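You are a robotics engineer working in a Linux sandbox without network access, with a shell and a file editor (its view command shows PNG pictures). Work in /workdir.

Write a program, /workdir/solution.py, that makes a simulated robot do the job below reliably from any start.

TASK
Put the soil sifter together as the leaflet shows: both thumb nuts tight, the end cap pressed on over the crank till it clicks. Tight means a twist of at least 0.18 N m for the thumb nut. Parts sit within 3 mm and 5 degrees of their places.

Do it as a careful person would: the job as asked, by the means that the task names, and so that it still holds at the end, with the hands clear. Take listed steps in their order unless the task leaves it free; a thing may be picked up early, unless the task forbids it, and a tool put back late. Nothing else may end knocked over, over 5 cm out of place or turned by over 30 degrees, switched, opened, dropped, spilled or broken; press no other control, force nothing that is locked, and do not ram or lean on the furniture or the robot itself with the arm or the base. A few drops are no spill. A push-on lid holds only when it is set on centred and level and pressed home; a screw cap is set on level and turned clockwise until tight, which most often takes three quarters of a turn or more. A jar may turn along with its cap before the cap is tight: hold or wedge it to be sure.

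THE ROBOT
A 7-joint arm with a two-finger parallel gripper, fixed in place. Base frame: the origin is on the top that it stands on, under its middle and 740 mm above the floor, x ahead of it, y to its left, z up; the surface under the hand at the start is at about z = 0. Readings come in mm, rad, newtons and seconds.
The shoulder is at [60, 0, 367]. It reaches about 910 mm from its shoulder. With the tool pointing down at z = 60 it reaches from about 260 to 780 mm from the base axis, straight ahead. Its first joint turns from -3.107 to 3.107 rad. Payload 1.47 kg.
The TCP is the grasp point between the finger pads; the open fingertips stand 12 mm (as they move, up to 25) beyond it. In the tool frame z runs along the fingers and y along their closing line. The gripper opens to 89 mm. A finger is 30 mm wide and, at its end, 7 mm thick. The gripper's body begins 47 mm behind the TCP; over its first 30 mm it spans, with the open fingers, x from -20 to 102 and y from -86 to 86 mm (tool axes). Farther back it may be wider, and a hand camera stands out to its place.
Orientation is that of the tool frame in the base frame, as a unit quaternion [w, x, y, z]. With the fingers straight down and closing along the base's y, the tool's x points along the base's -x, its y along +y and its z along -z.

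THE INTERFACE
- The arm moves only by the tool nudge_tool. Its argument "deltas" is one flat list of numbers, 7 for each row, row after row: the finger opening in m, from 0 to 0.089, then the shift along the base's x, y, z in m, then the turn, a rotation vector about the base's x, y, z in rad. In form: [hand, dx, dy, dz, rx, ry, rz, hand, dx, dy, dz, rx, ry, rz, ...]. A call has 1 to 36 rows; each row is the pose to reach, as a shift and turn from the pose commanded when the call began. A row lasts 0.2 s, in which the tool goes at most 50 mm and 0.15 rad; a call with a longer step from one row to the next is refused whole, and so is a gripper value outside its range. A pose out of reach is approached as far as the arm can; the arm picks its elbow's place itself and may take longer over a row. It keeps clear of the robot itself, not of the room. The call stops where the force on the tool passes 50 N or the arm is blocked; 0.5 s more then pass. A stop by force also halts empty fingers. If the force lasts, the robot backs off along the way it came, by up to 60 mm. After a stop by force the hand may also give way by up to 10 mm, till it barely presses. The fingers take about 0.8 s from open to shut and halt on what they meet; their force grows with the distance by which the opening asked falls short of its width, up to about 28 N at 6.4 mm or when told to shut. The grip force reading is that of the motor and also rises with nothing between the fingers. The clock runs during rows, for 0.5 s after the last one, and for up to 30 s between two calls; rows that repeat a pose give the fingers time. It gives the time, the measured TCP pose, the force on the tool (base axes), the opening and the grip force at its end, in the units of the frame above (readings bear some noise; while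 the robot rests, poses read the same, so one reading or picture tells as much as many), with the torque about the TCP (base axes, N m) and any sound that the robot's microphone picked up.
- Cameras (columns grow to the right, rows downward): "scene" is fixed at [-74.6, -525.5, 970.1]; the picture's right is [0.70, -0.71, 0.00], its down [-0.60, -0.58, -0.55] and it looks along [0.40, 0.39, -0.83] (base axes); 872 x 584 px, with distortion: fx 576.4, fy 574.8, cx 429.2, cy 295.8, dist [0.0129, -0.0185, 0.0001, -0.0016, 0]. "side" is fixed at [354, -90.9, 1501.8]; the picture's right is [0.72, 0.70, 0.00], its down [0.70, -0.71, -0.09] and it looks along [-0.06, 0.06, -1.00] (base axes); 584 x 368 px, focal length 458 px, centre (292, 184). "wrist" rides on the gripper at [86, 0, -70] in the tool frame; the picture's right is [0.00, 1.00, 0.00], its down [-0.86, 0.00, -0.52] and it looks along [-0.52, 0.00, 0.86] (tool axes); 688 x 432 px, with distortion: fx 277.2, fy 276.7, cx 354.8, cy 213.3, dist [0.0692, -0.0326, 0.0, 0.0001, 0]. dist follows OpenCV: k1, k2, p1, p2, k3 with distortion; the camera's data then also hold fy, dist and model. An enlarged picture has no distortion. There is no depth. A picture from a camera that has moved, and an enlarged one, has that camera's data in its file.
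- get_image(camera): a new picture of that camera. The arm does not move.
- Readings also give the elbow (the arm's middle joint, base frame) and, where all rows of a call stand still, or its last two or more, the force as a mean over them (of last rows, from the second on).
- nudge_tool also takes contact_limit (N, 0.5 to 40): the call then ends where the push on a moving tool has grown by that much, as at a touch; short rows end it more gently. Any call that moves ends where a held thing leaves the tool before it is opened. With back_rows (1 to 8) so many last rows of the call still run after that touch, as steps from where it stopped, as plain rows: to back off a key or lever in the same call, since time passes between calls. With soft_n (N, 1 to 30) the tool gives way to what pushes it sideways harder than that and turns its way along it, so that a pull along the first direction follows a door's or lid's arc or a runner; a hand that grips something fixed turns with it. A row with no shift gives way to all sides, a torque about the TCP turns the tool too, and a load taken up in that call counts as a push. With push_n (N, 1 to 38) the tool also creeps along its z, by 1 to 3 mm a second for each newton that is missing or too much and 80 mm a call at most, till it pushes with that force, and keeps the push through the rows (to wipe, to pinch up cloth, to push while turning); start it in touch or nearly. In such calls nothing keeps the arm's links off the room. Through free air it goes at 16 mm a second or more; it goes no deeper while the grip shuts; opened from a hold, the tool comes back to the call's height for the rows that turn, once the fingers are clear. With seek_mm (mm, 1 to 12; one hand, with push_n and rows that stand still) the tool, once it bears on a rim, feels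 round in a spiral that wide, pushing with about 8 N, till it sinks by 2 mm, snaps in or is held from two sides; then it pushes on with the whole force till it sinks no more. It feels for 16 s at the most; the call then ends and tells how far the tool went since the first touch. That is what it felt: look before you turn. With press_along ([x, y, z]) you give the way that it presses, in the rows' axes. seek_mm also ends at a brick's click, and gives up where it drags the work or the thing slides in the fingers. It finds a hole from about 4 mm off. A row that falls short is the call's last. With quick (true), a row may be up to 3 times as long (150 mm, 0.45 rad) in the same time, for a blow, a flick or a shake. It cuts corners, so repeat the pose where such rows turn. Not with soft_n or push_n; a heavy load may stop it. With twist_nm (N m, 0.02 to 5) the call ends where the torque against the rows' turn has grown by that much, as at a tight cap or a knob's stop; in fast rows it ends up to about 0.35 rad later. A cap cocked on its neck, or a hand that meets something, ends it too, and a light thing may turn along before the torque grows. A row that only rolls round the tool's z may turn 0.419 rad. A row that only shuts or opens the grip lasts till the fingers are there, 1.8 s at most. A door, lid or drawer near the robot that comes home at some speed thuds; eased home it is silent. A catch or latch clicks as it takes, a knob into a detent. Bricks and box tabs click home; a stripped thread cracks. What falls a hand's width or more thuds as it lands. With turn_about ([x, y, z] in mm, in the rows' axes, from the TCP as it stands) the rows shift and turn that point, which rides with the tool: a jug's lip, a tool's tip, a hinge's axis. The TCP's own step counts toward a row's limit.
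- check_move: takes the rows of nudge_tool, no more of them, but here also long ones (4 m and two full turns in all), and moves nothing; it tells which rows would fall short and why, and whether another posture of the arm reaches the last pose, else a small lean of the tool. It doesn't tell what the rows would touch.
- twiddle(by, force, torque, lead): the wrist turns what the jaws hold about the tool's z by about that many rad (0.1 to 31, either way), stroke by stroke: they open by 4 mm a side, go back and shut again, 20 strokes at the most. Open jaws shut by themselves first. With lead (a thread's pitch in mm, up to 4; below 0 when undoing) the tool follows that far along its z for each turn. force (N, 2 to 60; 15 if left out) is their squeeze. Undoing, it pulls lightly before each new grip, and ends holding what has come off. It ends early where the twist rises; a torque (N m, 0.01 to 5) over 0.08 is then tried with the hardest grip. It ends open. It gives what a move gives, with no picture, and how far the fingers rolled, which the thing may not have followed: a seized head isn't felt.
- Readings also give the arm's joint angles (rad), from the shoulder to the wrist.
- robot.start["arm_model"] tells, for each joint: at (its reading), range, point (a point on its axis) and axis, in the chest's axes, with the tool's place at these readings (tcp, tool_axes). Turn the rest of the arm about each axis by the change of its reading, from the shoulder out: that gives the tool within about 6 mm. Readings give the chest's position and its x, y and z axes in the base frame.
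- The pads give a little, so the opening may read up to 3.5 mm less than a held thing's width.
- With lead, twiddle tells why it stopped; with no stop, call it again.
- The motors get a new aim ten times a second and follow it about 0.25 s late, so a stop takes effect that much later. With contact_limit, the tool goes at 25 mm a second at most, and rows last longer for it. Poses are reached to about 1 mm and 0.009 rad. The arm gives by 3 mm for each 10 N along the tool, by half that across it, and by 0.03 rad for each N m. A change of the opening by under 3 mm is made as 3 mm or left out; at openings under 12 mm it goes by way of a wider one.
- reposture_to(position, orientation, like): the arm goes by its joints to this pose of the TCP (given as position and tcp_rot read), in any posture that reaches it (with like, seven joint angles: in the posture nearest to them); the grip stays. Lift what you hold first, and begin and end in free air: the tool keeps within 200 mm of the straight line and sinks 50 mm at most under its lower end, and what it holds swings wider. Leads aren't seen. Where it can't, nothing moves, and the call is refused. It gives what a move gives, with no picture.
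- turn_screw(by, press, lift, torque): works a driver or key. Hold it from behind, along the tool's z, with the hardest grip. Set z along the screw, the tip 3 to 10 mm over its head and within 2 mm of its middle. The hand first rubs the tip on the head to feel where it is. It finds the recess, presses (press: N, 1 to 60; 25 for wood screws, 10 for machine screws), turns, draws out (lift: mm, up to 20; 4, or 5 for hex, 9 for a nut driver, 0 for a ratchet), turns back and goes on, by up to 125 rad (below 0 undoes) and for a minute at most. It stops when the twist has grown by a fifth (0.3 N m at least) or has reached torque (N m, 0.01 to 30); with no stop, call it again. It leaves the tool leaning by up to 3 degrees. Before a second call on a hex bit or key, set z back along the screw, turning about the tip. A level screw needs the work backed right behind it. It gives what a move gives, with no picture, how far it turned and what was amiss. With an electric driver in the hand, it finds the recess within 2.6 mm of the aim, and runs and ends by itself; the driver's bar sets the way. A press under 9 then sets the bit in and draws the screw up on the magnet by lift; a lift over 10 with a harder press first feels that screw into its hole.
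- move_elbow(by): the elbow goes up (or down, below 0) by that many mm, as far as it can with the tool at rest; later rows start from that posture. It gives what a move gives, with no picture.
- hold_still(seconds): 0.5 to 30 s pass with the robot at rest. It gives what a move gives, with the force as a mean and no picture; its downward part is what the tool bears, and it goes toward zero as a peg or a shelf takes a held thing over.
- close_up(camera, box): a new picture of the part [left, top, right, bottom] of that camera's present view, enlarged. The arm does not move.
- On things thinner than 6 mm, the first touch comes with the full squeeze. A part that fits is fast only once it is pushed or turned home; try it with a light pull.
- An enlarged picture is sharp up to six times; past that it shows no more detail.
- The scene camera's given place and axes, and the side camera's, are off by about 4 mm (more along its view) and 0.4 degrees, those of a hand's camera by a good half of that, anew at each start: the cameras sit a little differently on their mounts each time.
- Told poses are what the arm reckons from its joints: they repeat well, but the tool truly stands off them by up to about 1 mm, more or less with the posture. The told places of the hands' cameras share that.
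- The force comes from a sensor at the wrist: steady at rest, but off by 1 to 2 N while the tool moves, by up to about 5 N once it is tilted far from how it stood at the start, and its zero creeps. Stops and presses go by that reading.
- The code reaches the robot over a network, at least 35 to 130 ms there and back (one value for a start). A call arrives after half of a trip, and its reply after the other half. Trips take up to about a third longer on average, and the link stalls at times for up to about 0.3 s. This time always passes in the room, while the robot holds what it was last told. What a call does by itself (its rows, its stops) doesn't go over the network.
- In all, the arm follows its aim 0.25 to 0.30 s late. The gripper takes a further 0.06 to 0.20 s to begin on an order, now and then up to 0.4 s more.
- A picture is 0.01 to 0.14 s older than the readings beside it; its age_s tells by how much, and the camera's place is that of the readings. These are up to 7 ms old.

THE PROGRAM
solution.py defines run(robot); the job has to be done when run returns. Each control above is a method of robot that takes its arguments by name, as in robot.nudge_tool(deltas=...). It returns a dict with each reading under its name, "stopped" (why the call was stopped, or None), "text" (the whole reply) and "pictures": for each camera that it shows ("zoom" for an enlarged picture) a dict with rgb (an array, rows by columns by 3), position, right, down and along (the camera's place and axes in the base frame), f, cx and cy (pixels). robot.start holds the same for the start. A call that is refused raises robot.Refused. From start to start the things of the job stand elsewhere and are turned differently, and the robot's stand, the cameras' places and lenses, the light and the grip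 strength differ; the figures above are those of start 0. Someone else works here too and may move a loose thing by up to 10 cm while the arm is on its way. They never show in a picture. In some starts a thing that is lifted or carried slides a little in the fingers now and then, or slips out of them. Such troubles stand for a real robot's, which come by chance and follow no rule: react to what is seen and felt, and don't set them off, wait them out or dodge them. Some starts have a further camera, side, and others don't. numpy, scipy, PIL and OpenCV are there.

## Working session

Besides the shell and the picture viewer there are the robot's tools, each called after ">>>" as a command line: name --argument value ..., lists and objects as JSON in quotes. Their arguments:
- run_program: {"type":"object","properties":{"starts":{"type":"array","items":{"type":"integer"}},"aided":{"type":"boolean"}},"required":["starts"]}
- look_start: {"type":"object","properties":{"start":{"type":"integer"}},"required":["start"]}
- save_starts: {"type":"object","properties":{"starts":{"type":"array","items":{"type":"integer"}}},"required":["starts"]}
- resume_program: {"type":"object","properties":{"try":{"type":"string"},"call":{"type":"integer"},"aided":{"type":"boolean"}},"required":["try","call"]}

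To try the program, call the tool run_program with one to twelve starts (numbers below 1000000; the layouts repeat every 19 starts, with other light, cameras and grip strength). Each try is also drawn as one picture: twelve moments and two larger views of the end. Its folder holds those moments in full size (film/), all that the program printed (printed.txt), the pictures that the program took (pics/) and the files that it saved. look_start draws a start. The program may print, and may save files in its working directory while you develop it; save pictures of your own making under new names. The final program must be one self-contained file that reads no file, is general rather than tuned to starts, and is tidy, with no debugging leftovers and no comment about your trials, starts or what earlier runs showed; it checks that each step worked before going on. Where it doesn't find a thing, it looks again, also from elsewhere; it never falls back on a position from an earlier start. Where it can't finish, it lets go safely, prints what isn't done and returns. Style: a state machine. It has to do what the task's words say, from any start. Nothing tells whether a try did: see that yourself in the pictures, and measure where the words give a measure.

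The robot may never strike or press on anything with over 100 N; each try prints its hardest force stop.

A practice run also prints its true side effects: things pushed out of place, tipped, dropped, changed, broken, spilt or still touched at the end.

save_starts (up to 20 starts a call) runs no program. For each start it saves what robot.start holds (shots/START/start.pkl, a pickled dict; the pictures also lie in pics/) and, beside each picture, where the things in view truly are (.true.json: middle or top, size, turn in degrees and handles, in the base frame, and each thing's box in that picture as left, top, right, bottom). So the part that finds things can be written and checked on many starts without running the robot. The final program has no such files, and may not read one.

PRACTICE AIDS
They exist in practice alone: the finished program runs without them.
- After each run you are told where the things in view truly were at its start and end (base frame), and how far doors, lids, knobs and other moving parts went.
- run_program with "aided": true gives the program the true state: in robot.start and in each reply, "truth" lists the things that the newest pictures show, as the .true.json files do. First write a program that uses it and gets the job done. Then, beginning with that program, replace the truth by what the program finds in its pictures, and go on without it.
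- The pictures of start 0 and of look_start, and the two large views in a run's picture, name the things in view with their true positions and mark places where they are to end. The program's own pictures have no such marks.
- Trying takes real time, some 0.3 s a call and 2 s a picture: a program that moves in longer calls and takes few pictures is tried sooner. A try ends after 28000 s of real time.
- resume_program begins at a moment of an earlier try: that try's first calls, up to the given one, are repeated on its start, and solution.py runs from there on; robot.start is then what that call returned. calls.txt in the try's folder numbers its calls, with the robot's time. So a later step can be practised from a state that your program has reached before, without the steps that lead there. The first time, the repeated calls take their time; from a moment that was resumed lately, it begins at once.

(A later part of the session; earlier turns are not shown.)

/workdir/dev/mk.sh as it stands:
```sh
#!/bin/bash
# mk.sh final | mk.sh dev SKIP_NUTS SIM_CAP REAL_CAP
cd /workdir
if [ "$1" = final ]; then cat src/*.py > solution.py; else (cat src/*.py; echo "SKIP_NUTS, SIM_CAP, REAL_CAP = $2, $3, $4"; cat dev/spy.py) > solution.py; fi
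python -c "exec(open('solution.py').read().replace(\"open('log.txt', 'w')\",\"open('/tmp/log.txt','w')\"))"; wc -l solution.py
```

>>> run_program --starts '[200,201,202,203,204,205,206,207,208,209,210,211]'

```text
start 200: the program ran to its end; ended at 334 s after 139 calls; force stops 0; side effects: none; picture: runs/035_start200/film.png
truly, at the start (base frame, mm): sifter stand middle [307.0, -213.0, 68.0], turned -89.0 degrees; sifter drum middle [230.0, 48.0, 35.0], turned -90.0 degrees; blue mesh middle [411.0, 125.0, 19.0], turned -87.0 degrees; red paddle middle [404.0, -493.0, 53.0], turned -91.0 degrees; green bridge middle [198.0, -555.0, 26.0], turned -91.0 degrees; crank middle [291.0, -587.0, 30.0], turned 52.0 degrees; thumb nut middle [276.0, -479.0, 17.0], turned 85.0 degrees; thumb nut middle [488.0, -497.0, 12.0], turned -20.0 degrees; yellow end cap middle [440.0, -680.0, 17.0], turned 31.0 degrees; sifter leaflet middle [590.0, -220.0, 133.0], turned -90.0 degrees
truly, at the end (base frame, mm): sifter stand middle [307.0, -213.0, 68.0], turned -89.0 degrees; sifter drum middle [231.0, 48.0, 35.0], turned -90.0 degrees; blue mesh middle [411.0, 125.0, 19.0], turned -87.0 degrees; red paddle middle [404.0, -493.0, 53.0], turned -91.0 degrees; green bridge middle [198.0, -555.0, 26.0], turned -91.0 degrees; crank middle [291.0, -587.0, 30.0], turned 52.0 degrees; thumb nut middle [276.0, -479.0, 17.0], turned 85.0 degrees; thumb nut middle [488.0, -497.0, 12.0], turned -20.0 degrees; yellow end cap middle [440.0, -680.0, 17.0], turned 31.0 degrees; left sifter parts board middle [302.0, 110.0, 5.0], turned -90.0 degrees; yellow cloth middle [398.0, 398.0, 25.0], its own corners [[465.0, 463.0, 1.0], [411.0, 378.0, 1.0], [316.0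, 266.0, 1.0], [359.0, 491.0, 4.0]], 25% lying open; sifter leaflet middle [590.0, -220.0, 133.0], turned -90.0 degrees
Not done: drum, mesh, paddle, bridge, thumb nut, thumb nut, crank, end cap (found no way to carry the drum).

start 201: the program ran to its end; ended at 1145 s after 717 calls; force stops 0; side effects: none; picture: runs/035_start201/film.png
truly, at the start (base frame, mm): sifter stand middle [361.0, -212.0, 68.0], turned -96.0 degrees; sifter drum middle [228.0, 32.0, 35.0], turned -92.0 degrees; blue mesh middle [455.0, 161.0, 19.0], turned -174.0 degrees; red paddle middle [301.0, -686.0, 13.0], turned 111.0 degrees; green bridge middle [176.0, -523.0, 26.0], turned -87.0 degrees; crank middle [489.0, -622.0, 16.0], turned 66.0 degrees; thumb nut middle [453.0, -476.0, 17.0], turned 150.0 degrees; thumb nut middle [286.0, -456.0, 17.0], turned 47.0 degrees; yellow end cap middle [313.0, -547.0, 17.0], turned 177.0 degrees; sifter leaflet middle [595.0, -243.0, 133.0], turned -89.0 degrees
truly, at the end (base frame, mm): sifter stand middle [360.0, -212.0, 68.0], turned -96.0 degrees; sifter drum middle [360.0, -213.0, 84.0], turned 25.0 degrees; blue mesh middle [360.0, -213.0, 81.0], turned 155.0 degrees; red paddle middle [360.0, -213.0, 121.0], turned 85.0 degrees; green bridge middle [361.0, -213.0, 123.0], turned 84.0 degrees; crank middle [331.0, -210.0, 160.0], turned 175.0 degrees; thumb nut middle [351.0, -305.0, 136.0], turned 111.0 degrees; thumb nut middle [370.0, -118.0, 136.0], turned 112.0 degrees; yellow end cap middle [360.0, -212.0, 163.0], turned 10.0 degrees; sifter leaflet middle [595.0, -243.0, 133.0], turned -89.0 degrees; left sifter parts board middle [302.0, 91.0, 5.0], turned -92.0 degrees; right sifter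 parts board middle [296.0, -516.0, 19.0], turned -87.0 degrees
The sifter is put together: both nuts are tight and the cap has clicked on.

start 202: the program ran to its end; ended at 1143 s after 702 calls; force stops 0; side effects: none; picture: runs/035_start202/film.png
truly, at the start (base frame, mm): sifter stand middle [332.0, -76.0, 68.0], turned 150.0 degrees; sifter drum middle [238.0, 177.0, 35.0], turned -91.0 degrees; blue mesh middle [428.0, 242.0, 19.0], turned -174.0 degrees; red paddle middle [394.0, -319.0, 53.0], turned -93.0 degrees; green bridge middle [185.0, -372.0, 26.0], turned -93.0 degrees; crank middle [348.0, -484.0, 30.0], turned -80.0 degrees; thumb nut middle [320.0, -344.0, 17.0], turned -47.0 degrees; thumb nut middle [294.0, -394.0, 17.0], turned 175.0 degrees; yellow end cap middle [492.0, -499.0, 8.0], turned -160.0 degrees; right sifter parts board middle [305.0, -379.0, 19.0], turned -93.0 degrees
truly, at the end (base frame, mm): sifter stand middle [332.0, -76.0, 68.0], turned 150.0 degrees; sifter drum middle [332.0, -75.0, 84.0], turned -89.0 degrees; blue mesh middle [333.0, -75.0, 81.0], turned 111.0 degrees; red paddle middle [332.0, -75.0, 121.0], turned 150.0 degrees; green bridge middle [331.0, -76.0, 123.0], turned -30.0 degrees; crank middle [347.0, -50.0, 160.0], turned 60.0 degrees; thumb nut middle [250.0, -29.0, 136.0], turned 32.0 degrees; thumb nut middle [414.0, -122.0, 136.0], turned 175.0 degrees; yellow end cap middle [332.0, -75.0, 163.0], turned -33.0 degrees; sifter leaflet middle [590.0, -70.0, 133.0], turned -90.0 degrees; right sifter parts board middle [305.0, -379.0, 19.0], turned -93.0 degrees; left sifter parts board middle [312.0, 238.0, 5.0], turned -91.0 degrees
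The sifter is put together: both nuts are tight and the cap has clicked on.

start 203: the program ran to its end; ended at 961 s after 584 calls; force stops 0; side effects: none; picture: runs/035_start203/film.png
truly, at the start (base frame, mm): sifter stand middle [314.0, -164.0, 68.0], turned 89.0 degrees; sifter drum middle [248.0, 73.0, 35.0], turned -90.0 degrees; blue mesh middle [440.0, 146.0, 19.0], turned 163.0 degrees; red paddle middle [449.0, -640.0, 12.0], turned 7.0 degrees; green bridge middle [162.0, -483.0, 26.0], turned -82.0 degrees; crank middle [287.0, -393.0, 30.0], turned -95.0 degrees; thumb nut middle [306.0, -580.0, 17.0], turned -111.0 degrees; thumb nut middle [381.0, -396.0, 17.0], turned 144.0 degrees; yellow end cap middle [310.0, -454.0, 17.0], turned -80.0 degrees; right sifter parts board middle [281.0, -466.0, 19.0], turned -82.0 degrees
truly, at the end (base frame, mm): sifter stand middle [314.0, -164.0, 68.0], turned 89.0 degrees; sifter drum middle [313.0, -163.0, 84.0], turned 150.0 degrees; blue mesh middle [313.0, -163.0, 81.0], turned 25.0 degrees; red paddle middle [313.0, -163.0, 121.0], turned -90.0 degrees; green bridge middle [314.0, -163.0, 123.0], turned 89.0 degrees; crank middle [284.0, -163.0, 160.0], turned 180.0 degrees; thumb nut middle [315.0, -70.0, 136.0], turned -127.0 degrees; thumb nut middle [313.0, -258.0, 136.0], turned -2.0 degrees; yellow end cap middle [313.0, -163.0, 163.0], turned 7.0 degrees; sifter leaflet middle [595.0, -193.0, 133.0], turned -90.0 degrees; left sifter parts board middle [320.0, 135.0, 5.0], turned -90.0 degrees; right sifter parts board middle [281.0, -466.0, 19.0], turned -82.0 degrees
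The sifter is put together: both nuts are tight and the cap has clicked on.

start 204: the program ran to its end; ended at 912 s after 565 calls; force stops 0; side effects: none; picture: runs/035_start204/film.png
truly, at the start (base frame, mm): sifter stand middle [325.0, 78.0, 68.0], turned 75.0 degrees; sifter drum middle [212.0, 333.0, 35.0], turned -89.0 degrees; blue mesh middle [449.0, 450.0, 18.0], turned -174.0 degrees; red paddle middle [324.0, -204.0, 52.0], turned 29.0 degrees; green bridge middle [200.0, -225.0, 26.0], turned -90.0 degrees; crank middle [295.0, -90.0, 30.0], turned -15.0 degrees; thumb nut middle [348.0, -336.0, 17.0], turned 138.0 degrees; thumb nut middle [288.0, -344.0, 17.0], turned -124.0 degrees; yellow end cap middle [458.0, -396.0, 10.0], turned -2.0 degrees; sifter leaflet middle [590.0, 80.0, 133.0], turned -90.0 degrees; left sifter parts board middle [283.0, 396.0, 5.0], turned -89.0 degrees
truly, at the end (base frame, mm): sifter stand middle [325.0, 78.0, 68.0], turned 74.0 degrees; sifter drum middle [325.0, 78.0, 84.0], turned 135.0 degrees; blue mesh middle [325.0, 78.0, 81.0], turned 108.0 degrees; red paddle middle [325.0, 78.0, 121.0], turned -107.0 degrees; green bridge middle [326.0, 77.0, 123.0], turned 74.0 degrees; crank middle [297.0, 86.0, 160.0], turned 163.0 degrees; thumb nut middle [300.0, -13.0, 136.0], turned 73.0 degrees; thumb nut middle [351.0, 168.0, 136.0], turned -20.0 degrees; yellow end cap middle [325.0, 78.0, 163.0], turned -19.0 degrees; sifter leaflet middle [590.0, 80.0, 133.0], turned -90.0 degrees; right sifter parts board middle [320.0, -225.0, 19.0], turned -90.0 degrees; left sifter parts board middle [283.0, 396.0, 5.0], turned -89.0 degrees
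The sifter is put together: both nuts are tight and the cap has clicked on.

start 205: the program ran to its end; ended at 958 s after 604 calls; force stops 0; side effects: none; picture: runs/035_start205/film.png
truly, at the start (base frame, mm): sifter stand middle [326.0, -184.0, 68.0], turned -93.0 degrees; sifter drum middle [229.0, 50.0, 35.0], turned -94.0 degrees; blue mesh middle [470.0, 162.0, 19.0], turned 99.0 degrees; red paddle middle [471.0, -512.0, 13.0], turned -156.0 degrees; green bridge middle [167.0, -484.0, 26.0], turned -94.0 degrees; crank middle [284.0, -615.0, 30.0], turned 22.0 degrees; thumb nut middle [300.0, -544.0, 17.0], turned 132.0 degrees; thumb nut middle [306.0, -420.0, 17.0], turned 56.0 degrees; yellow end cap middle [397.0, -616.0, 17.0], turned 143.0 degrees; sifter leaflet middle [596.0, -173.0, 133.0], turned -89.0 degrees; left sifter parts board middle [305.0, 107.0, 5.0], turned -94.0 degrees
truly, at the end (base frame, mm): sifter stand middle [326.0, -184.0, 68.0], turned -94.0 degrees; sifter drum middle [326.0, -184.0, 84.0], turned -93.0 degrees; blue mesh middle [326.0, -185.0, 81.0], turned 151.0 degrees; red paddle middle [326.0, -184.0, 121.0], turned -94.0 degrees; green bridge middle [326.0, -183.0, 123.0], turned 86.0 degrees; crank middle [296.0, -182.0, 159.0], turned 176.0 degrees; thumb nut middle [320.0, -278.0, 136.0], turned 50.0 degrees; thumb nut middle [332.0, -90.0, 136.0], turned -38.0 degrees; yellow end cap middle [325.0, -184.0, 163.0], turned 106.0 degrees; sifter leaflet middle [596.0, -173.0, 133.0], turned -89.0 degrees; left sifter parts board middle [305.0, 107.0, 5.0], turned -94.0 degrees; right sifter parts board middle [287.0, -492.0, 19.0], turned -94.0 degrees
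The sifter is put together: both nuts are tight and the cap has clicked on.

start 206: the program ran to its end; ended at 920 s after 604 calls; force stops 0; side effects: none; picture: runs/035_start206/film.png
truly, at the start (base frame, mm): sifter stand middle [312.0, -316.0, 68.0], turned -163.0 degrees; sifter drum middle [241.0, -79.0, 35.0], turned 177.0 degrees; blue mesh middle [462.0, 48.0, 18.0], turned 21.0 degrees; red paddle middle [405.0, -560.0, 53.0], turned -90.0 degrees; green bridge middle [200.0, -625.0, 26.0], turned -90.0 degrees; crank middle [423.0, -675.0, 30.0], turned 148.0 degrees; thumb nut middle [279.0, -628.0, 17.0], turned -33.0 degrees; thumb nut middle [336.0, -693.0, 17.0], turned -102.0 degrees; yellow end cap middle [340.0, -572.0, 17.0], turned 174.0 degrees; sifter leaflet middle [595.0, -323.0, 133.0], turned -89.0 degrees; right sifter parts board middle [320.0, -625.0, 19.0], turned -90.0 degrees
truly, at the end (base frame, mm): sifter stand middle [312.0, -316.0, 68.0], turned -163.0 degrees; sifter drum middle [306.0, -166.0, 63.0], turned 142.0 degrees; blue mesh middle [462.0, 48.0, 18.0], turned 21.0 degrees; red paddle middle [405.0, -560.0, 53.0], turned -90.0 degrees; green bridge middle [200.0, -625.0, 26.0], turned -90.0 degrees; crank middle [423.0, -675.0, 30.0], turned 148.0 degrees; thumb nut middle [279.0, -628.0, 17.0], turned -33.0 degrees; thumb nut middle [336.0, -693.0, 17.0], turned -102.0 degrees; yellow end cap middle [340.0, -572.0, 17.0], turned 174.0 degrees; green tape gun middle [96.0, 348.0, 29.0], turned 4.0 degrees; brown carton right bottom flap middle [-5.0, 520.0, 4.0], turned to -0.0 degrees (shut 90.0, open 0.0); brown carton back wall middle [80.0, 555.0, 11.0], turned to 178.0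 degrees (shut 90.0, open 0.0); brown carton back bottom flap middle [-9.0, 555.0, 11.0], turned to 0.0 degrees (shut 90.0, open 0.0); brown carton back top flap middle [169.0, 555.0, 11.0], turned to 0.0 degrees (shut 90.0, open 0.0); yellow cloth middle [398.0, 298.0, 25.0], its own corners [[465.0, 363.0, 1.0], [411.0, 278.0, 1.0], [316.0, 166.0, 1.0], [359.0, 391.0, 4.0]], 25% lying open
truly, parts that move: brown carton right bottom flap turns from 90 (shut) to 0 (open) degrees: -0 at the start, -0 to -0 on the way, -0 at the end; brown carton right wall turns from 90 (shut) to 0 (open) degrees: 2 at the start, 2 to 2 on the way, 2 at the end; brown carton back bottom flap turns from 90 (shut) to 0 (open) degrees: 0 at the start, 0 to 0 on the way, 0 at the end; brown carton back wall turns from 90 (shut) to 0 (open) degrees: 178 at the start, 178 to 178 on the way, 178 at the end; brown carton left wall turns from 90 (shut) to 0 (open) degrees: 2 at the start, 2 to 2 on the way, 2 at the end; brown carton left bottom flap turns from 90 (shut) to 0 (open) degrees: 0 at the start, 0 to 0 on the way, 0 at the end; brown carton right top flap turns from 90 (shut) to 0 (open) degrees: -0 at the start, -0 to -0 on the way, -0 at the end; brown carton back top flap turns from 90 (shut) to 0 (open) degrees: 0 at the start, 0 to 0 on the way, 0 at the end
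Not done: drum, mesh, paddle, bridge, thumb nut, thumb nut, crank, end cap (the drum is not to be seen).

start 207: the program ran to its end; ended at 934 s after 593 calls; force stops 0; side effects: none; picture: runs/035_start207/film.png
truly, at the start (base frame, mm): sifter stand middle [309.0, -111.0, 68.0], turned 32.0 degrees; sifter drum middle [248.0, 123.0, 35.0], turned -90.0 degrees; blue mesh middle [464.0, 220.0, 19.0], turned 12.0 degrees; red paddle middle [364.0, -372.0, 52.0], turned 58.0 degrees; green bridge middle [200.0, -425.0, 26.0], turned -90.0 degrees; crank middle [349.0, -485.0, 30.0], turned 150.0 degrees; thumb nut middle [280.0, -335.0, 17.0], turned -90.0 degrees; thumb nut middle [475.0, -377.0, 17.0], turned -59.0 degrees; yellow end cap middle [279.0, -539.0, 17.0], turned -139.0 degrees; sifter leaflet middle [590.0, -120.0, 133.0], turned -90.0 degrees; right sifter parts board middle [320.0, -425.0, 19.0], turned -90.0 degrees
truly, at the end (base frame, mm): sifter stand middle [309.0, -110.0, 68.0], turned 32.0 degrees; sifter drum middle [310.0, -110.0, 84.0], turned -148.0 degrees; blue mesh middle [310.0, -111.0, 81.0], turned 74.0 degrees; red paddle middle [309.0, -110.0, 121.0], turned 33.0 degrees; green bridge middle [309.0, -111.0, 123.0], turned -147.0 degrees; crank middle [293.0, -85.0, 159.0], turned 123.0 degrees; thumb nut middle [389.0, -60.0, 136.0], turned 119.0 degrees; thumb nut middle [230.0, -161.0, 136.0], turned -164.0 degrees; yellow end cap middle [308.0, -110.0, 163.0], turned -166.0 degrees; sifter leaflet middle [590.0, -120.0, 133.0], turned -90.0 degrees; left sifter parts board middle [320.0, 185.0, 5.0], turned -90.0 degrees; right sifter parts board middle [320.0, -425.0, 19.0], turned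 -90.0 degrees
The sifter is put together: both nuts are tight and the cap has clicked on.

start 208: the program ran to its end; ended at 919 s after 560 calls; force stops 0; side effects: none; picture: runs/035_start208/film.png
truly, at the start (base frame, mm): sifter stand middle [314.0, -59.0, 68.0], turned -16.0 degrees; sifter drum middle [210.0, 174.0, 35.0], turned -93.0 degrees; blue mesh middle [436.0, 254.0, 19.0], turned 110.0 degrees; red paddle middle [405.0, -310.0, 53.0], turned -90.0 degrees; green bridge middle [200.0, -375.0, 26.0], turned -90.0 degrees; crank middle [434.0, -509.0, 33.0], turned 116.0 degrees; thumb nut middle [470.0, -338.0, 17.0], turned -104.0 degrees; thumb nut middle [287.0, -288.0, 17.0], turned 67.0 degrees; yellow end cap middle [351.0, -367.0, 17.0], turned 9.0 degrees; sifter leaflet middle [590.0, -70.0, 133.0], turned -90.0 degrees; left sifter parts board middle [285.0, 232.0, 5.0], turned -93.0 degrees
truly, at the end (base frame, mm): sifter stand middle [314.0, -57.0, 68.0], turned -16.0 degrees; sifter drum middle [314.0, -56.0, 84.0], turned 44.0 degrees; blue mesh middle [315.0, -56.0, 81.0], turned 136.0 degrees; red paddle middle [314.0, -56.0, 121.0], turned -15.0 degrees; green bridge middle [314.0, -57.0, 123.0], turned -16.0 degrees; crank middle [322.0, -28.0, 160.0], turned 74.0 degrees; thumb nut middle [404.0, -84.0, 136.0], turned -143.0 degrees; thumb nut middle [224.0, -31.0, 136.0], turned -115.0 degrees; yellow end cap middle [315.0, -56.0, 163.0], turned -81.0 degrees; sifter leaflet middle [590.0, -70.0, 133.0], turned -90.0 degrees; left sifter parts board middle [285.0, 232.0, 5.0], turned -93.0 degrees; right sifter parts board middle [320.0, -375.0, 19.0], turned -90.0 degrees
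The sifter is put together: both nuts are tight and the cap has clicked on.

start 209: the program ran to its end; ended at 1186 s after 707 calls; force stops 0; side effects: none; picture: runs/035_start209/film.png
truly, at the start (base frame, mm): sifter stand middle [327.0, 6.0, 68.0], turned 15.0 degrees; sifter drum middle [223.0, 224.0, 35.0], turned -85.0 degrees; blue mesh middle [416.0, 367.0, 19.0], turned 81.0 degrees; red paddle middle [406.0, -353.0, 21.0], turned -69.0 degrees; green bridge middle [171.0, -312.0, 26.0], turned -93.0 degrees; crank middle [330.0, -292.0, 30.0], turned -37.0 degrees; thumb nut middle [334.0, -403.0, 17.0], turned 123.0 degrees; thumb nut middle [283.0, -485.0, 14.0], turned 2.0 degrees; yellow end cap middle [285.0, -349.0, 17.0], turned 48.0 degrees; sifter leaflet middle [590.0, -12.0, 133.0], turned -91.0 degrees; left sifter parts board middle [290.0, 292.0, 5.0], turned -85.0 degrees
truly, at the end (base frame, mm): sifter stand middle [327.0, 6.0, 68.0], turned 14.0 degrees; sifter drum middle [327.0, 4.0, 84.0], turned -105.0 degrees; blue mesh middle [328.0, 4.0, 81.0], turned 9.0 degrees; red paddle middle [327.0, 5.0, 121.0], turned -164.0 degrees; green bridge middle [327.0, 5.0, 123.0], turned -166.0 degrees; crank middle [335.0, -24.0, 160.0], turned -74.0 degrees; thumb nut middle [236.0, -18.0, 136.0], turned 83.0 degrees; thumb nut middle [418.0, 29.0, 136.0], turned 69.0 degrees; yellow end cap middle [327.0, 4.0, 163.0], turned 164.0 degrees; sifter leaflet middle [590.0, -12.0, 133.0], turned -91.0 degrees; left sifter parts board middle [290.0, 292.0, 5.0], turned -85.0 degrees; right sifter parts board middle [291.0, -319.0, 19.0], turned -93.0 degrees
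truly, parts that move: brown carton right top flap turns from 90 (shut) to 0 (open) degrees: -0 at the start, -0 to -0 on the way, -0 at the end; brown carton back top flap turns from 90 (shut) to 0 (open) degrees: 0 at the start, 0 to 0 on the way, 0 at the end
The sifter is put together: both nuts are tight and the cap has clicked on.

start 210: the program ran to its end; ended at 1052 s after 636 calls; force stops 0; side effects: none; picture: runs/035_start210/film.png
truly, at the start (base frame, mm): sifter stand middle [326.0, -118.0, 68.0], turned -24.0 degrees; sifter drum middle [237.0, 116.0, 35.0], turned -84.0 degrees; blue mesh middle [432.0, 247.0, 19.0], turned 84.0 degrees; red paddle middle [439.0, -387.0, 52.0], turned -169.0 degrees; green bridge middle [200.0, -425.0, 26.0], turned -90.0 degrees; crank middle [499.0, -511.0, 16.0], turned -60.0 degrees; thumb nut middle [280.0, -364.0, 17.0], turned 139.0 degrees; thumb nut middle [289.0, -472.0, 17.0], turned 46.0 degrees; yellow end cap middle [315.0, -538.0, 17.0], turned 144.0 degrees; sifter leaflet middle [594.0, -117.0, 133.0], turned -90.0 degrees; right sifter parts board middle [320.0, -425.0, 19.0], turned -90.0 degrees
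truly, at the end (base frame, mm): sifter stand middle [326.0, -119.0, 68.0], turned -24.0 degrees; sifter drum middle [326.0, -120.0, 84.0], turned -144.0 degrees; blue mesh middle [326.0, -120.0, 81.0], turned -80.0 degrees; red paddle middle [326.0, -119.0, 121.0], turned -24.0 degrees; green bridge middle [326.0, -118.0, 123.0], turned -24.0 degrees; crank middle [314.0, -146.0, 160.0], turned -114.0 degrees; thumb nut middle [412.0, -158.0, 136.0], turned -176.0 degrees; thumb nut middle [240.0, -80.0, 136.0], turned -93.0 degrees; yellow end cap middle [326.0, -119.0, 163.0], turned -88.0 degrees; sifter leaflet middle [594.0, -117.0, 133.0], turned -90.0 degrees; right sifter parts board middle [320.0, -425.0, 19.0], turned -90.0 degrees; left sifter parts board middle [302.0, 185.0, 5.0], turned -84.0 degrees
The sifter is put together: both nuts are tight and the cap has clicked on.

start 211: the program ran to its end; ended at 835 s after 502 calls; force stops 0; side effects: none; picture: runs/035_start211/film.png
truly, at the start (base frame, mm): sifter stand middle [289.0, 89.0, 68.0], turned 81.0 degrees; sifter drum middle [218.0, 341.0, 35.0], turned -91.0 degrees; blue mesh middle [400.0, 413.0, 19.0], turned -97.0 degrees; red paddle middle [289.0, -136.0, 52.0], turned -180.0 degrees; green bridge middle [189.0, -238.0, 26.0], turned -92.0 degrees; crank middle [370.0, -382.0, 30.0], turned 138.0 degrees; thumb nut middle [332.0, -253.0, 17.0], turned -33.0 degrees; thumb nut middle [383.0, -203.0, 17.0], turned 10.0 degrees; yellow end cap middle [447.0, -239.0, 17.0], turned 102.0 degrees; sifter leaflet middle [590.0, 80.0, 133.0], turned -90.0 degrees; left sifter parts board middle [291.0, 401.0, 5.0], turned -91.0 degrees
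truly, at the end (base frame, mm): sifter stand middle [289.0, 90.0, 68.0], turned 81.0 degrees; sifter drum middle [288.0, 91.0, 84.0], turned -99.0 degrees; blue mesh middle [288.0, 91.0, 81.0], turned -54.0 degrees; red paddle middle [288.0, 91.0, 121.0], turned -100.0 degrees; green bridge middle [289.0, 90.0, 123.0], turned 81.0 degrees; crank middle [259.0, 95.0, 160.0], turned 170.0 degrees; thumb nut middle [274.0, -3.0, 136.0], turned -127.0 degrees; thumb nut middle [303.0, 183.0, 136.0], turned 20.0 degrees; yellow end cap middle [287.0, 90.0, 163.0], turned 31.0 degrees; sifter leaflet middle [590.0, 80.0, 133.0], turned -90.0 degrees; left sifter parts board middle [291.0, 401.0, 5.0], turned -91.0 degrees; right sifter parts board middle [309.0, -242.0, 19.0], turned -92.0 degrees
The sifter is put together: both nuts are tight and the cap has clicked on.
```

View /workdir/runs/035_start200/film.png

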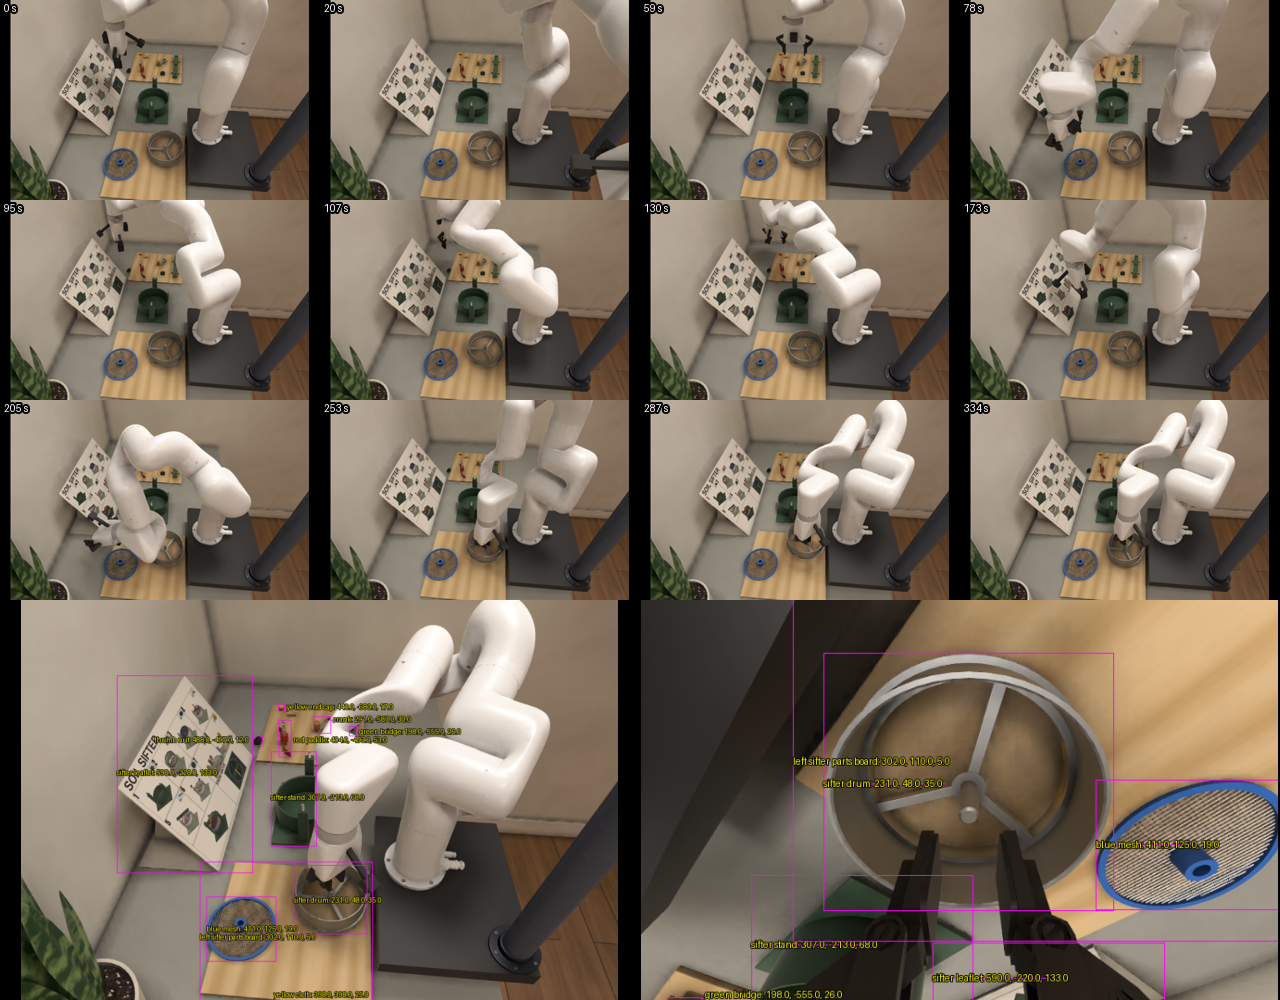

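View /workdir/runs/035_start206/film.png

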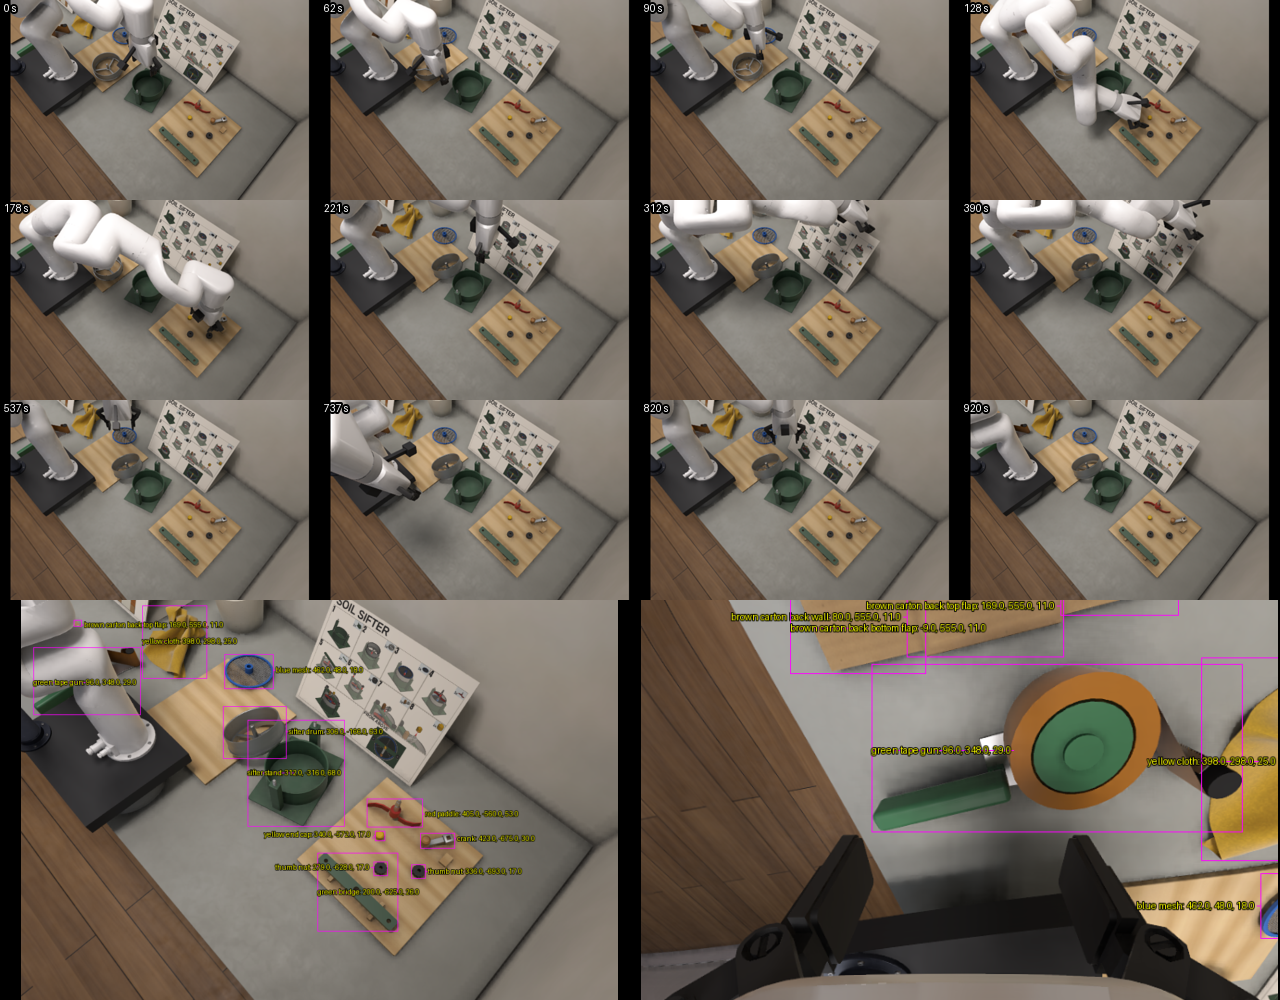

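```bash
cd /workdir; ls runs/035_start200 runs/035_start200/pics | head -60 | tr '\n' ' '; echo; sed -n '95,140p' runs/035_start200/calls.txt | tr '\n' ';'; echo; sed -n '95,150p' runs/035_start206/calls.txt | tr '\n' ';'
```

```text
runs/035_start200: calls.txt film film.png pics printed.txt solution.py  runs/035_start200/pics: 000_scene.json 000_scene.png 000_side.json 000_side.png 000_wrist.json 000_wrist.png 004_zoom.json 004_zoom.png 008_zoom.json 008_zoom.png 011_zoom.json 011_zoom.png 015_zoom.json 015_zoom.png 018_zoom.json 018_zoom.png 022_zoom.json 022_zoom.png 027_zoom.json 027_zoom.png 031_zoom.json 031_zoom.png 035_zoom.json 035_zoom.png 039_zoom.json 039_zoom.png 043_zoom.json 043_zoom.png 046_zoom.json 046_zoom.png 050_zoom.json 050_zoom.png 060_zoom.json 060_zoom.png 064_zoom.json 064_zoom.png 071_zoom.json 071_zoom.png 080_zoom.json 080_zoom.png 083_zoom.json 083_zoom.png 087_zoom.json 087_zoom.png 094_zoom.json 094_zoom.png 097_zoom.json 097_zoom.png 101_zoom.json 101_zoom.png 107_zoom.json 
95 212.6 s reposture_to;96 213.7 s hold_still;97 213.8 s close_up;98 219.8 s reposture_to;99 222.9 s reposture_to;100 224.0 s hold_still;101 224.1 s close_up;102 226.4 s reposture_to;103 227.5 s hold_still;104 227.6 s close_up;105 231.3 s nudge_tool;106 238.9 s reposture_to;107 241.9 s reposture_to;108 243.1 s hold_still;109 243.2 s close_up;110 244.0 s nudge_tool;111 247.3 s nudge_tool;112 249.0 s nudge_tool;113 250.2 s nudge_tool;114 252.6 s nudge_tool;115 255.3 s nudge_tool;116 257.4 s nudge_tool;117 259.6 s nudge_tool;118 260.7 s hold_still;119 260.8 s close_up;120 271.1 s nudge_tool;121 273.2 s nudge_tool;122 274.3 s hold_still;123 274.4 s close_up;124 287.2 s nudge_tool;125 289.2 s nudge_tool;126 290.3 s hold_still;127 290.4 s close_up;128 300.9 s nudge_tool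;129 302.9 s nudge_tool;130 304.0 s hold_still;131 304.1 s close_up;132 314.1 s nudge_tool;133 316.0 s nudge_tool;134 317.1 s hold_still;135 317.2 s close_up;136 329.9 s nudge_tool;137 331.1 s nudge_tool;138 332.6 s nudge_tool;139 334.0 s nudge_tool;
95 178.7 s hold_still;96 178.8 s close_up;97 182.4 s nudge_tool;98 185.6 s reposture_to;99 187.1 s reposture_to;100 188.7 s reposture_to;101 190.9 s reposture_to;102 194.0 s reposture_to;103 195.1 s hold_still;104 195.2 s close_up;105 196.0 s nudge_tool;106 198.7 s nudge_tool;107 200.2 s nudge_tool;108 201.4 s nudge_tool;109 203.6 s nudge_tool;110 205.0 s nudge_tool;111 207.4 s reposture_to;112 208.8 s reposture_to;113 210.0 s reposture_to;114 211.8 s reposture_to;115 213.0 s nudge_tool;116 214.7 s nudge_tool;117 216.4 s reposture_to;118 217.5 s hold_still;119 217.6 s close_up;120 220.3 s reposture_to;121 221.4 s hold_still;122 221.5 s close_up;123 222.5 s nudge_tool;124 224.1 s reposture_to;125 225.2 s hold_still;126 225.3 s close_up;127 227.4 s reposture_to;128 228.5 s hold_still;129 228.6 s close_up;130 231.2 s reposture_to;131 232.3 s hold_still;132 232.4 s close_up;133 234.7 s reposture_to;134 235.8 s hold_still;135 235.9 s close_up;136 240.2 s reposture_to;137 241.3 s hold_still;138 241.3 s close_up;139 246.2 s reposture_to;140 247.3 s hold_still;141 247.4 s close_up;142 249.8 s reposture_to;143 250.9 s hold_still;144 251.0 s close_up;145 255.0 s reposture_to;146 256.1 s hold_still;147 256.2 s close_up;148 258.5 s reposture_to;149 259.6 s hold_still;150 259.7 s close_up;
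```

```bash
cd /workdir && cat runs/035_start200/pics/119_zoom.json | head -c 700; echo; sed -n 120,175p dev/spy.py; sed -n 1,40p dev/t29.py
```

```text
    Holds.grasps = grasps
    f4 = Arm.travel
    def travel(self, planner, goal, visits=()):
        t0 = time.process_time(); r = f4(self, planner, goal, visits)
        if not r or time.process_time() - t0 > 3: say(f'  travel {r} to {goal[:3,3].round(0)} {time.process_time()-t0:.1f}s')
        return r
    Arm.travel = travel
    for name in 'survey take_stock find pick set_down insert tighten press release check recover give_up finish straighten review'.split():
        if hasattr(Job, name):
            def mk(f, name):
                def g(self):
                    say(name.upper(), self.part.kind.name if self.part else '', 'q', self.arm.q.round(1), f'real {time.time()-T0:.0f}'); S['job'] = self; S['verbose'] = name in ('straighten',)
                    try: r = f(self)
                    except (ValueError, IndexError):
                        traceback.print_exc(file=out); print('EXC', traceback.format_exc()[-300:]); raise
                    except Setback as e:
                        say('SETBACK', e); print(f"{S['t']:.0f} setback:", e); raise
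                    if name in ('straighten', 'check') and self.part.kind in (CAP, CRANK):
                        if name == 'check': self.eye.shoot(apply(self.bench.stand, STAND.middle + 40 * Z), STAND.radius)
                        say('  TRUTH', ' '.join(f"{t['name'].split()[-1]} {[int(c) for c in t['centre']]} y{t['yaw']:.0f} t{t['tilt']}" for t in S['truth'] if NAMES.get(t['name']) in (STAND, DRUM, PADDLE, BRIDGE, CRANK, CAP)), 'drum', self.bench.parts[0].sits[:2, 3].round(1))
                    if name == 'check': say('  sits', (self.part.sits[:3, 3] - self.part.seat[:3, 3]).round(1), f'tilt {math.degrees(tilt(self.part.sits)):.1f}')
                    return r
                return g
            setattr(Job, name, mk(getattr(Job, name), name))
    run0 = run
    def run1(robot):
        try: run0(Spy(robot))
        except Exception:
            traceback.print_exc(file=out); out.flush(); print(traceback.format_exc()[-600:])
    G['run'] = run1
_install()
import sys; sys.path.insert(0,'dev')
from t19 import *
import json
np.set_printoptions(precision=2,suppress=True,linewidth=200)
b=mkbench(5); b.stand=pose(about_z(math.radians(-91.1)),(275.5,-92,0))
pic={k:np.array(v) for k,v in json.load(open('runs/028_start81/pics/056_zoom.json')).items()}
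p0={k:np.array(v) for k,v in json.load(open('runs/028_start81/pics/000_wrist.json')).items() if k in('position','right','down','along')}
on=pose(np.diag([-1.,1,-1]).T@camera_pose(p0)[:3,:3],CAMERA_ON_TOOL)
tool=camera_pose(pic)@inverse(on); print(tool)
Q=postures(tool); q=Q[np.abs(Q-[1.1,1.0,0.2,1.1,-0.2,1.0,-0.1]).max(1).argmin()]; print(q)
pl=b.planner(89); print('hand gap',pl.hand_gap(tool),'link',pl.link_gap(q))
goal=pose(about_z(-0.5)@DOWN,(332,-404,179))
print(next(pl.ways(q,goal,[],np.zeros((0,7))),None))
ends=[(t,pl.hand_gap(t)) for t in (tool,goal)]
for rise,bulge in itertools.product((None,0,40,90,160,250),(0,1,1.6)):
    tools=course(tool,goal,rise,bulge,0); ok=pl.clear(tools[:-1],ends)
    print(rise,bulge,ok,[round(pl.hand_gap(t)) for t in tools][:14],[len(pl.choices(t)[0]) for t in tools][:14], pl.thread(q,tools,[],ends,np.zeros((0,7)))[1])
hub = pose(tool[:3, :3], SHOULDER * (1, 1, 0) + 340 * direction(heading(tool[:3, 3] - SHOULDER)) + 300 * Z)
w=next(pl.ways(q,hub,[],np.zeros((0,7))),None); print(w)
print(next(pl.ways(w[-1],goal,[],np.zeros((0,7))),None))cat: runs/035_start200/pics/119_zoom.json: No such file or directory
```

View /workdir/runs/035_start206/pics/126_zoom.png

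```text
The path /workdir/runs/035_start206/pics/126_zoom.png does not exist. Please provide a valid path.
```

```bash
cd /workdir && ls runs/035_start200/pics | tail -20 | tr '\n' ' '; echo; ls runs/035_start206/pics/*.png | sed 's/.*\///' | tr '\n' ' ' | cut -c1-900; dev/mk.sh dev False 520 1500
```

```text
113_zoom.json 113_zoom.png 118_zoom.json 118_zoom.png 123_zoom.json 123_zoom.png 126_zoom.json 126_zoom.png 132_zoom.json 132_zoom.png 143_zoom.json 143_zoom.png 148_zoom.json 148_zoom.png 153_zoom.json 153_zoom.png 158_zoom.json 158_zoom.png 162_zoom.json 162_zoom.png 
000_scene.png 000_side.png 000_wrist.png 004_zoom.png 008_zoom.png 011_zoom.png 015_zoom.png 018_zoom.png 022_zoom.png 029_zoom.png 032_zoom.png 036_zoom.png 040_zoom.png 044_zoom.png 048_zoom.png 052_zoom.png 055_zoom.png 063_zoom.png 067_zoom.png 072_zoom.png 075_zoom.png 081_zoom.png 086_zoom.png 090_zoom.png 097_zoom.png 104_zoom.png 111_zoom.png 118_zoom.png 127_zoom.png 146_zoom.png 150_zoom.png 154_zoom.png 157_zoom.png 160_zoom.png 164_zoom.png 167_zoom.png 171_zoom.png 174_zoom.png 177_zoom.png 180_zoom.png 184_zoom.png 188_zoom.png 191_zoom.png 194_zoom.png 199_zoom.png 202_zoom.png 205_zoom.png 212_zoom.png 215_zoom.png 223_zoom.png 226_zoom.png 232_zoom.png 235_zoom.png 238_zoom.png 242_zoom.png 245_zoom.png 249_zoom.png 253_zoom.png 256_zoom.png 259_zoom.png 268_zoom.png 271_zoom.png 280_zoom.png 283_zoom.png 288_zoom.png 292_zoom.png 295_zoom.png 298_zoom.png 301_zoom.png 3
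2304 solution.py
```

>>> run_program --starts '[200,206,219,238]' --aided true

```text
start 200: the program ran to its end; ended at 520 s after 314 calls; force stops 0; side effects: none; picture: runs/036_start200/film.png
truly, at the start (base frame, mm): sifter stand middle [307.0, -213.0, 68.0], turned -89.0 degrees; sifter drum middle [230.0, 48.0, 35.0], turned -90.0 degrees; blue mesh middle [411.0, 125.0, 19.0], turned -87.0 degrees; red paddle middle [404.0, -493.0, 53.0], turned -91.0 degrees; green bridge middle [198.0, -555.0, 26.0], turned -91.0 degrees; crank middle [291.0, -587.0, 30.0], turned 52.0 degrees; thumb nut middle [276.0, -479.0, 17.0], turned 85.0 degrees; thumb nut middle [488.0, -497.0, 12.0], turned -20.0 degrees; yellow end cap middle [440.0, -680.0, 17.0], turned 31.0 degrees; sifter leaflet middle [590.0, -220.0, 133.0], turned -90.0 degrees
truly, at the end (base frame, mm): sifter stand middle [307.0, -213.0, 68.0], turned -89.0 degrees; sifter drum middle [308.0, -212.0, 84.0], turned 31.0 degrees; blue mesh middle [308.0, -213.0, 81.0], turned 139.0 degrees; red paddle middle [308.0, -212.0, 121.0], turned 90.0 degrees; green bridge middle [308.0, -213.0, 123.0], turned -89.0 degrees; crank middle [291.0, -587.0, 30.0], turned 52.0 degrees; thumb nut middle [276.0, -479.0, 17.0], turned 85.0 degrees; thumb nut middle [308.0, -307.0, 140.0], turned -45.0 degrees; yellow end cap middle [440.0, -680.0, 17.0], turned 31.0 degrees; right sifter parts board middle [318.0, -556.0, 19.0], turned -91.0 degrees; sifter leaflet middle [590.0, -220.0, 133.0], turned -90.0 degrees; left sifter parts board middle [302.0, 110.0, 5.0], turned -90.0 degrees
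  self.nudge()
    ~~~~~~~~~~^^
  File "solution.py", line 827, in nudge
    self.rows([(move * s, roll * s) for s in shares], **options)
    ~~~~~~~~~^^^^^^^^^^^^^^^^^^^^^^^^^^^^^^^^^^^^^^^^^^^^^^^^^^^
  File "solution.py", line 818, in rows
    self.note(self.robot.nudge_tool(deltas=deltas, **options))
              ~~~~~~~~~~~~~~~~~~~~~^^^^^^^^^^^^^^^^^^^^^^^^^^
  File "solution.py", line 2173, in f
    if S['t'] > SIM_CAP or time.time() - T0 > REAL_CAP: raise RuntimeError('dev cap')
                                                        ^^^^^^^^^^^^^^^^^^^^^^^^^^^^^
RuntimeError: dev cap

start 206: the program ran to its end; ended at 522 s after 336 calls; force stops 0; side effects: cs nut0 is still touched; picture: runs/036_start206/film.png
truly, at the start (base frame, mm): sifter stand middle [312.0, -316.0, 68.0], turned -163.0 degrees; sifter drum middle [241.0, -79.0, 35.0], turned 177.0 degrees; blue mesh middle [462.0, 48.0, 18.0], turned 21.0 degrees; red paddle middle [405.0, -560.0, 53.0], turned -90.0 degrees; green bridge middle [200.0, -625.0, 26.0], turned -90.0 degrees; crank middle [423.0, -675.0, 30.0], turned 148.0 degrees; thumb nut middle [279.0, -628.0, 17.0], turned -33.0 degrees; thumb nut middle [336.0, -693.0, 17.0], turned -102.0 degrees; yellow end cap middle [340.0, -572.0, 17.0], turned 174.0 degrees; sifter leaflet middle [595.0, -323.0, 133.0], turned -89.0 degrees; right sifter parts board middle [320.0, -625.0, 19.0], turned -90.0 degrees
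truly, at the end (base frame, mm): sifter stand middle [311.0, -316.0, 68.0], turned -163.0 degrees; sifter drum middle [312.0, -316.0, 84.0], turned -163.0 degrees; blue mesh middle [313.0, -316.0, 81.0], turned -82.0 degrees; red paddle middle [312.0, -317.0, 121.0], turned 16.0 degrees; green bridge middle [311.0, -317.0, 123.0], turned 17.0 degrees; crank middle [423.0, -675.0, 30.0], turned 148.0 degrees; thumb nut middle [221.0, -344.0, 141.0], turned 1.0 degrees; thumb nut middle [336.0, -693.0, 17.0], turned -102.0 degrees; yellow end cap middle [340.0, -572.0, 17.0], turned 174.0 degrees; right sifter parts board middle [320.0, -625.0, 19.0], turned -90.0 degrees; left sifter parts board middle [291.0, -17.0, 5.0], turned -90.0 degrees; sifter leaflet middle [595.0, -323.0, 133.0], turned -89.0 degrees
truly, parts that move: brown carton right bottom flap turns from 90 (shut) to 0 (open) degrees: -0 at the start, -0 to -0 on the way, -0 at the end; brown carton right wall turns from 90 (shut) to 0 (open) degrees: 2 at the start, 2 to 2 on the way, 2 at the end; brown carton back bottom flap turns from 90 (shut) to 0 (open) degrees: 0 at the start, 0 to 0 on the way, 0 at the end
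193 setback: the part slipped from the fingers
  self.nudge()
    ~~~~~~~~~~^^
  File "solution.py", line 827, in nudge
    self.rows([(move * s, roll * s) for s in shares], **options)
    ~~~~~~~~~^^^^^^^^^^^^^^^^^^^^^^^^^^^^^^^^^^^^^^^^^^^^^^^^^^^
  File "solution.py", line 818, in rows
    self.note(self.robot.nudge_tool(deltas=deltas, **options))
              ~~~~~~~~~~~~~~~~~~~~~^^^^^^^^^^^^^^^^^^^^^^^^^^
  File "solution.py", line 2173, in f
    if S['t'] > SIM_CAP or time.time() - T0 > REAL_CAP: raise RuntimeError('dev cap')
                                                        ^^^^^^^^^^^^^^^^^^^^^^^^^^^^^
RuntimeError: dev cap

start 219: the program ran to its end; ended at 522 s after 319 calls; force stops 0; side effects: cs nut1 is still touched; picture: runs/036_start219/film.png
truly, at the start (base frame, mm): sifter stand middle [307.0, -213.0, 68.0], turned -89.0 degrees; sifter drum middle [230.0, 48.0, 35.0], turned -90.0 degrees; blue mesh middle [411.0, 125.0, 19.0], turned -87.0 degrees; red paddle middle [404.0, -493.0, 53.0], turned -91.0 degrees; green bridge middle [198.0, -555.0, 26.0], turned -91.0 degrees; crank middle [291.0, -587.0, 30.0], turned 52.0 degrees; thumb nut middle [276.0, -479.0, 17.0], turned 85.0 degrees; thumb nut middle [488.0, -497.0, 12.0], turned -20.0 degrees; yellow end cap middle [440.0, -680.0, 17.0], turned 31.0 degrees; sifter leaflet middle [590.0, -220.0, 133.0], turned -90.0 degrees; left sifter parts board middle [302.0, 110.0, 5.0], turned -90.0 degrees
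truly, at the end (base frame, mm): sifter stand middle [307.0, -213.0, 68.0], turned -89.0 degrees; sifter drum middle [307.0, -212.0, 84.0], turned 31.0 degrees; blue mesh middle [307.0, -212.0, 81.0], turned -59.0 degrees; red paddle middle [307.0, -212.0, 121.0], turned 90.0 degrees; green bridge middle [308.0, -213.0, 123.0], turned -89.0 degrees; crank middle [291.0, -587.0, 30.0], turned 52.0 degrees; thumb nut middle [276.0, -479.0, 17.0], turned 85.0 degrees; thumb nut middle [308.0, -307.0, 140.0], turned 15.0 degrees; yellow end cap middle [440.0, -680.0, 17.0], turned 31.0 degrees; right sifter parts board middle [318.0, -556.0, 19.0], turned -91.0 degrees; sifter leaflet middle [590.0, -220.0, 133.0], turned -90.0 degrees; left sifter parts board middle [302.0, 110.0, 5.0], turned -90.0 degrees
  self.nudge()
    ~~~~~~~~~~^^
  File "solution.py", line 827, in nudge
    self.rows([(move * s, roll * s) for s in shares], **options)
    ~~~~~~~~~^^^^^^^^^^^^^^^^^^^^^^^^^^^^^^^^^^^^^^^^^^^^^^^^^^^
  File "solution.py", line 818, in rows
    self.note(self.robot.nudge_tool(deltas=deltas, **options))
              ~~~~~~~~~~~~~~~~~~~~~^^^^^^^^^^^^^^^^^^^^^^^^^^
  File "solution.py", line 2173, in f
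    if S['t'] > SIM_CAP or time.time() - T0 > REAL_CAP: raise RuntimeError('dev cap')
                                                        ^^^^^^^^^^^^^^^^^^^^^^^^^^^^^
RuntimeError: dev cap

start 238: the program ran to its end; ended at 523 s after 337 calls; force stops 0; side effects: cs nut1 is still touched; picture: runs/036_start238/film.png
truly, at the start (base frame, mm): sifter stand middle [307.0, -213.0, 68.0], turned -89.0 degrees; sifter drum middle [230.0, 48.0, 35.0], turned -90.0 degrees; blue mesh middle [411.0, 125.0, 19.0], turned -87.0 degrees; red paddle middle [404.0, -493.0, 53.0], turned -91.0 degrees; green bridge middle [198.0, -555.0, 26.0], turned -91.0 degrees; crank middle [291.0, -587.0, 30.0], turned 52.0 degrees; thumb nut middle [276.0, -479.0, 17.0], turned 85.0 degrees; thumb nut middle [488.0, -497.0, 12.0], turned -20.0 degrees; yellow end cap middle [440.0, -680.0, 17.0], turned 31.0 degrees
truly, at the end (base frame, mm): sifter stand middle [307.0, -213.0, 68.0], turned -89.0 degrees; sifter drum middle [306.0, -212.0, 84.0], turned 151.0 degrees; blue mesh middle [306.0, -212.0, 81.0], turned 120.0 degrees; red paddle middle [307.0, -212.0, 121.0], turned -90.0 degrees; green bridge middle [307.0, -213.0, 123.0], turned -89.0 degrees; crank middle [291.0, -587.0, 30.0], turned 52.0 degrees; thumb nut middle [276.0, -479.0, 17.0], turned 85.0 degrees; thumb nut middle [308.0, -307.0, 138.0], turned -165.0 degrees; yellow end cap middle [440.0, -680.0, 17.0], turned 31.0 degrees; right sifter parts board middle [318.0, -556.0, 19.0], turned -91.0 degrees; sifter leaflet middle [590.0, -220.0, 133.0], turned -90.0 degrees; left sifter parts board middle [302.0, 110.0, 5.0], turned -90.0 degrees
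  self.nudge()
    ~~~~~~~~~~^^
  File "solution.py", line 827, in nudge
    self.rows([(move * s, roll * s) for s in shares], **options)
    ~~~~~~~~~^^^^^^^^^^^^^^^^^^^^^^^^^^^^^^^^^^^^^^^^^^^^^^^^^^^
  File "solution.py", line 818, in rows
    self.note(self.robot.nudge_tool(deltas=deltas, **options))
              ~~~~~~~~~~~~~~~~~~~~~^^^^^^^^^^^^^^^^^^^^^^^^^^
  File "solution.py", line 2173, in f
    if S['t'] > SIM_CAP or time.time() - T0 > REAL_CAP: raise RuntimeError('dev cap')
                                                        ^^^^^^^^^^^^^^^^^^^^^^^^^^^^^
RuntimeError: dev cap
```

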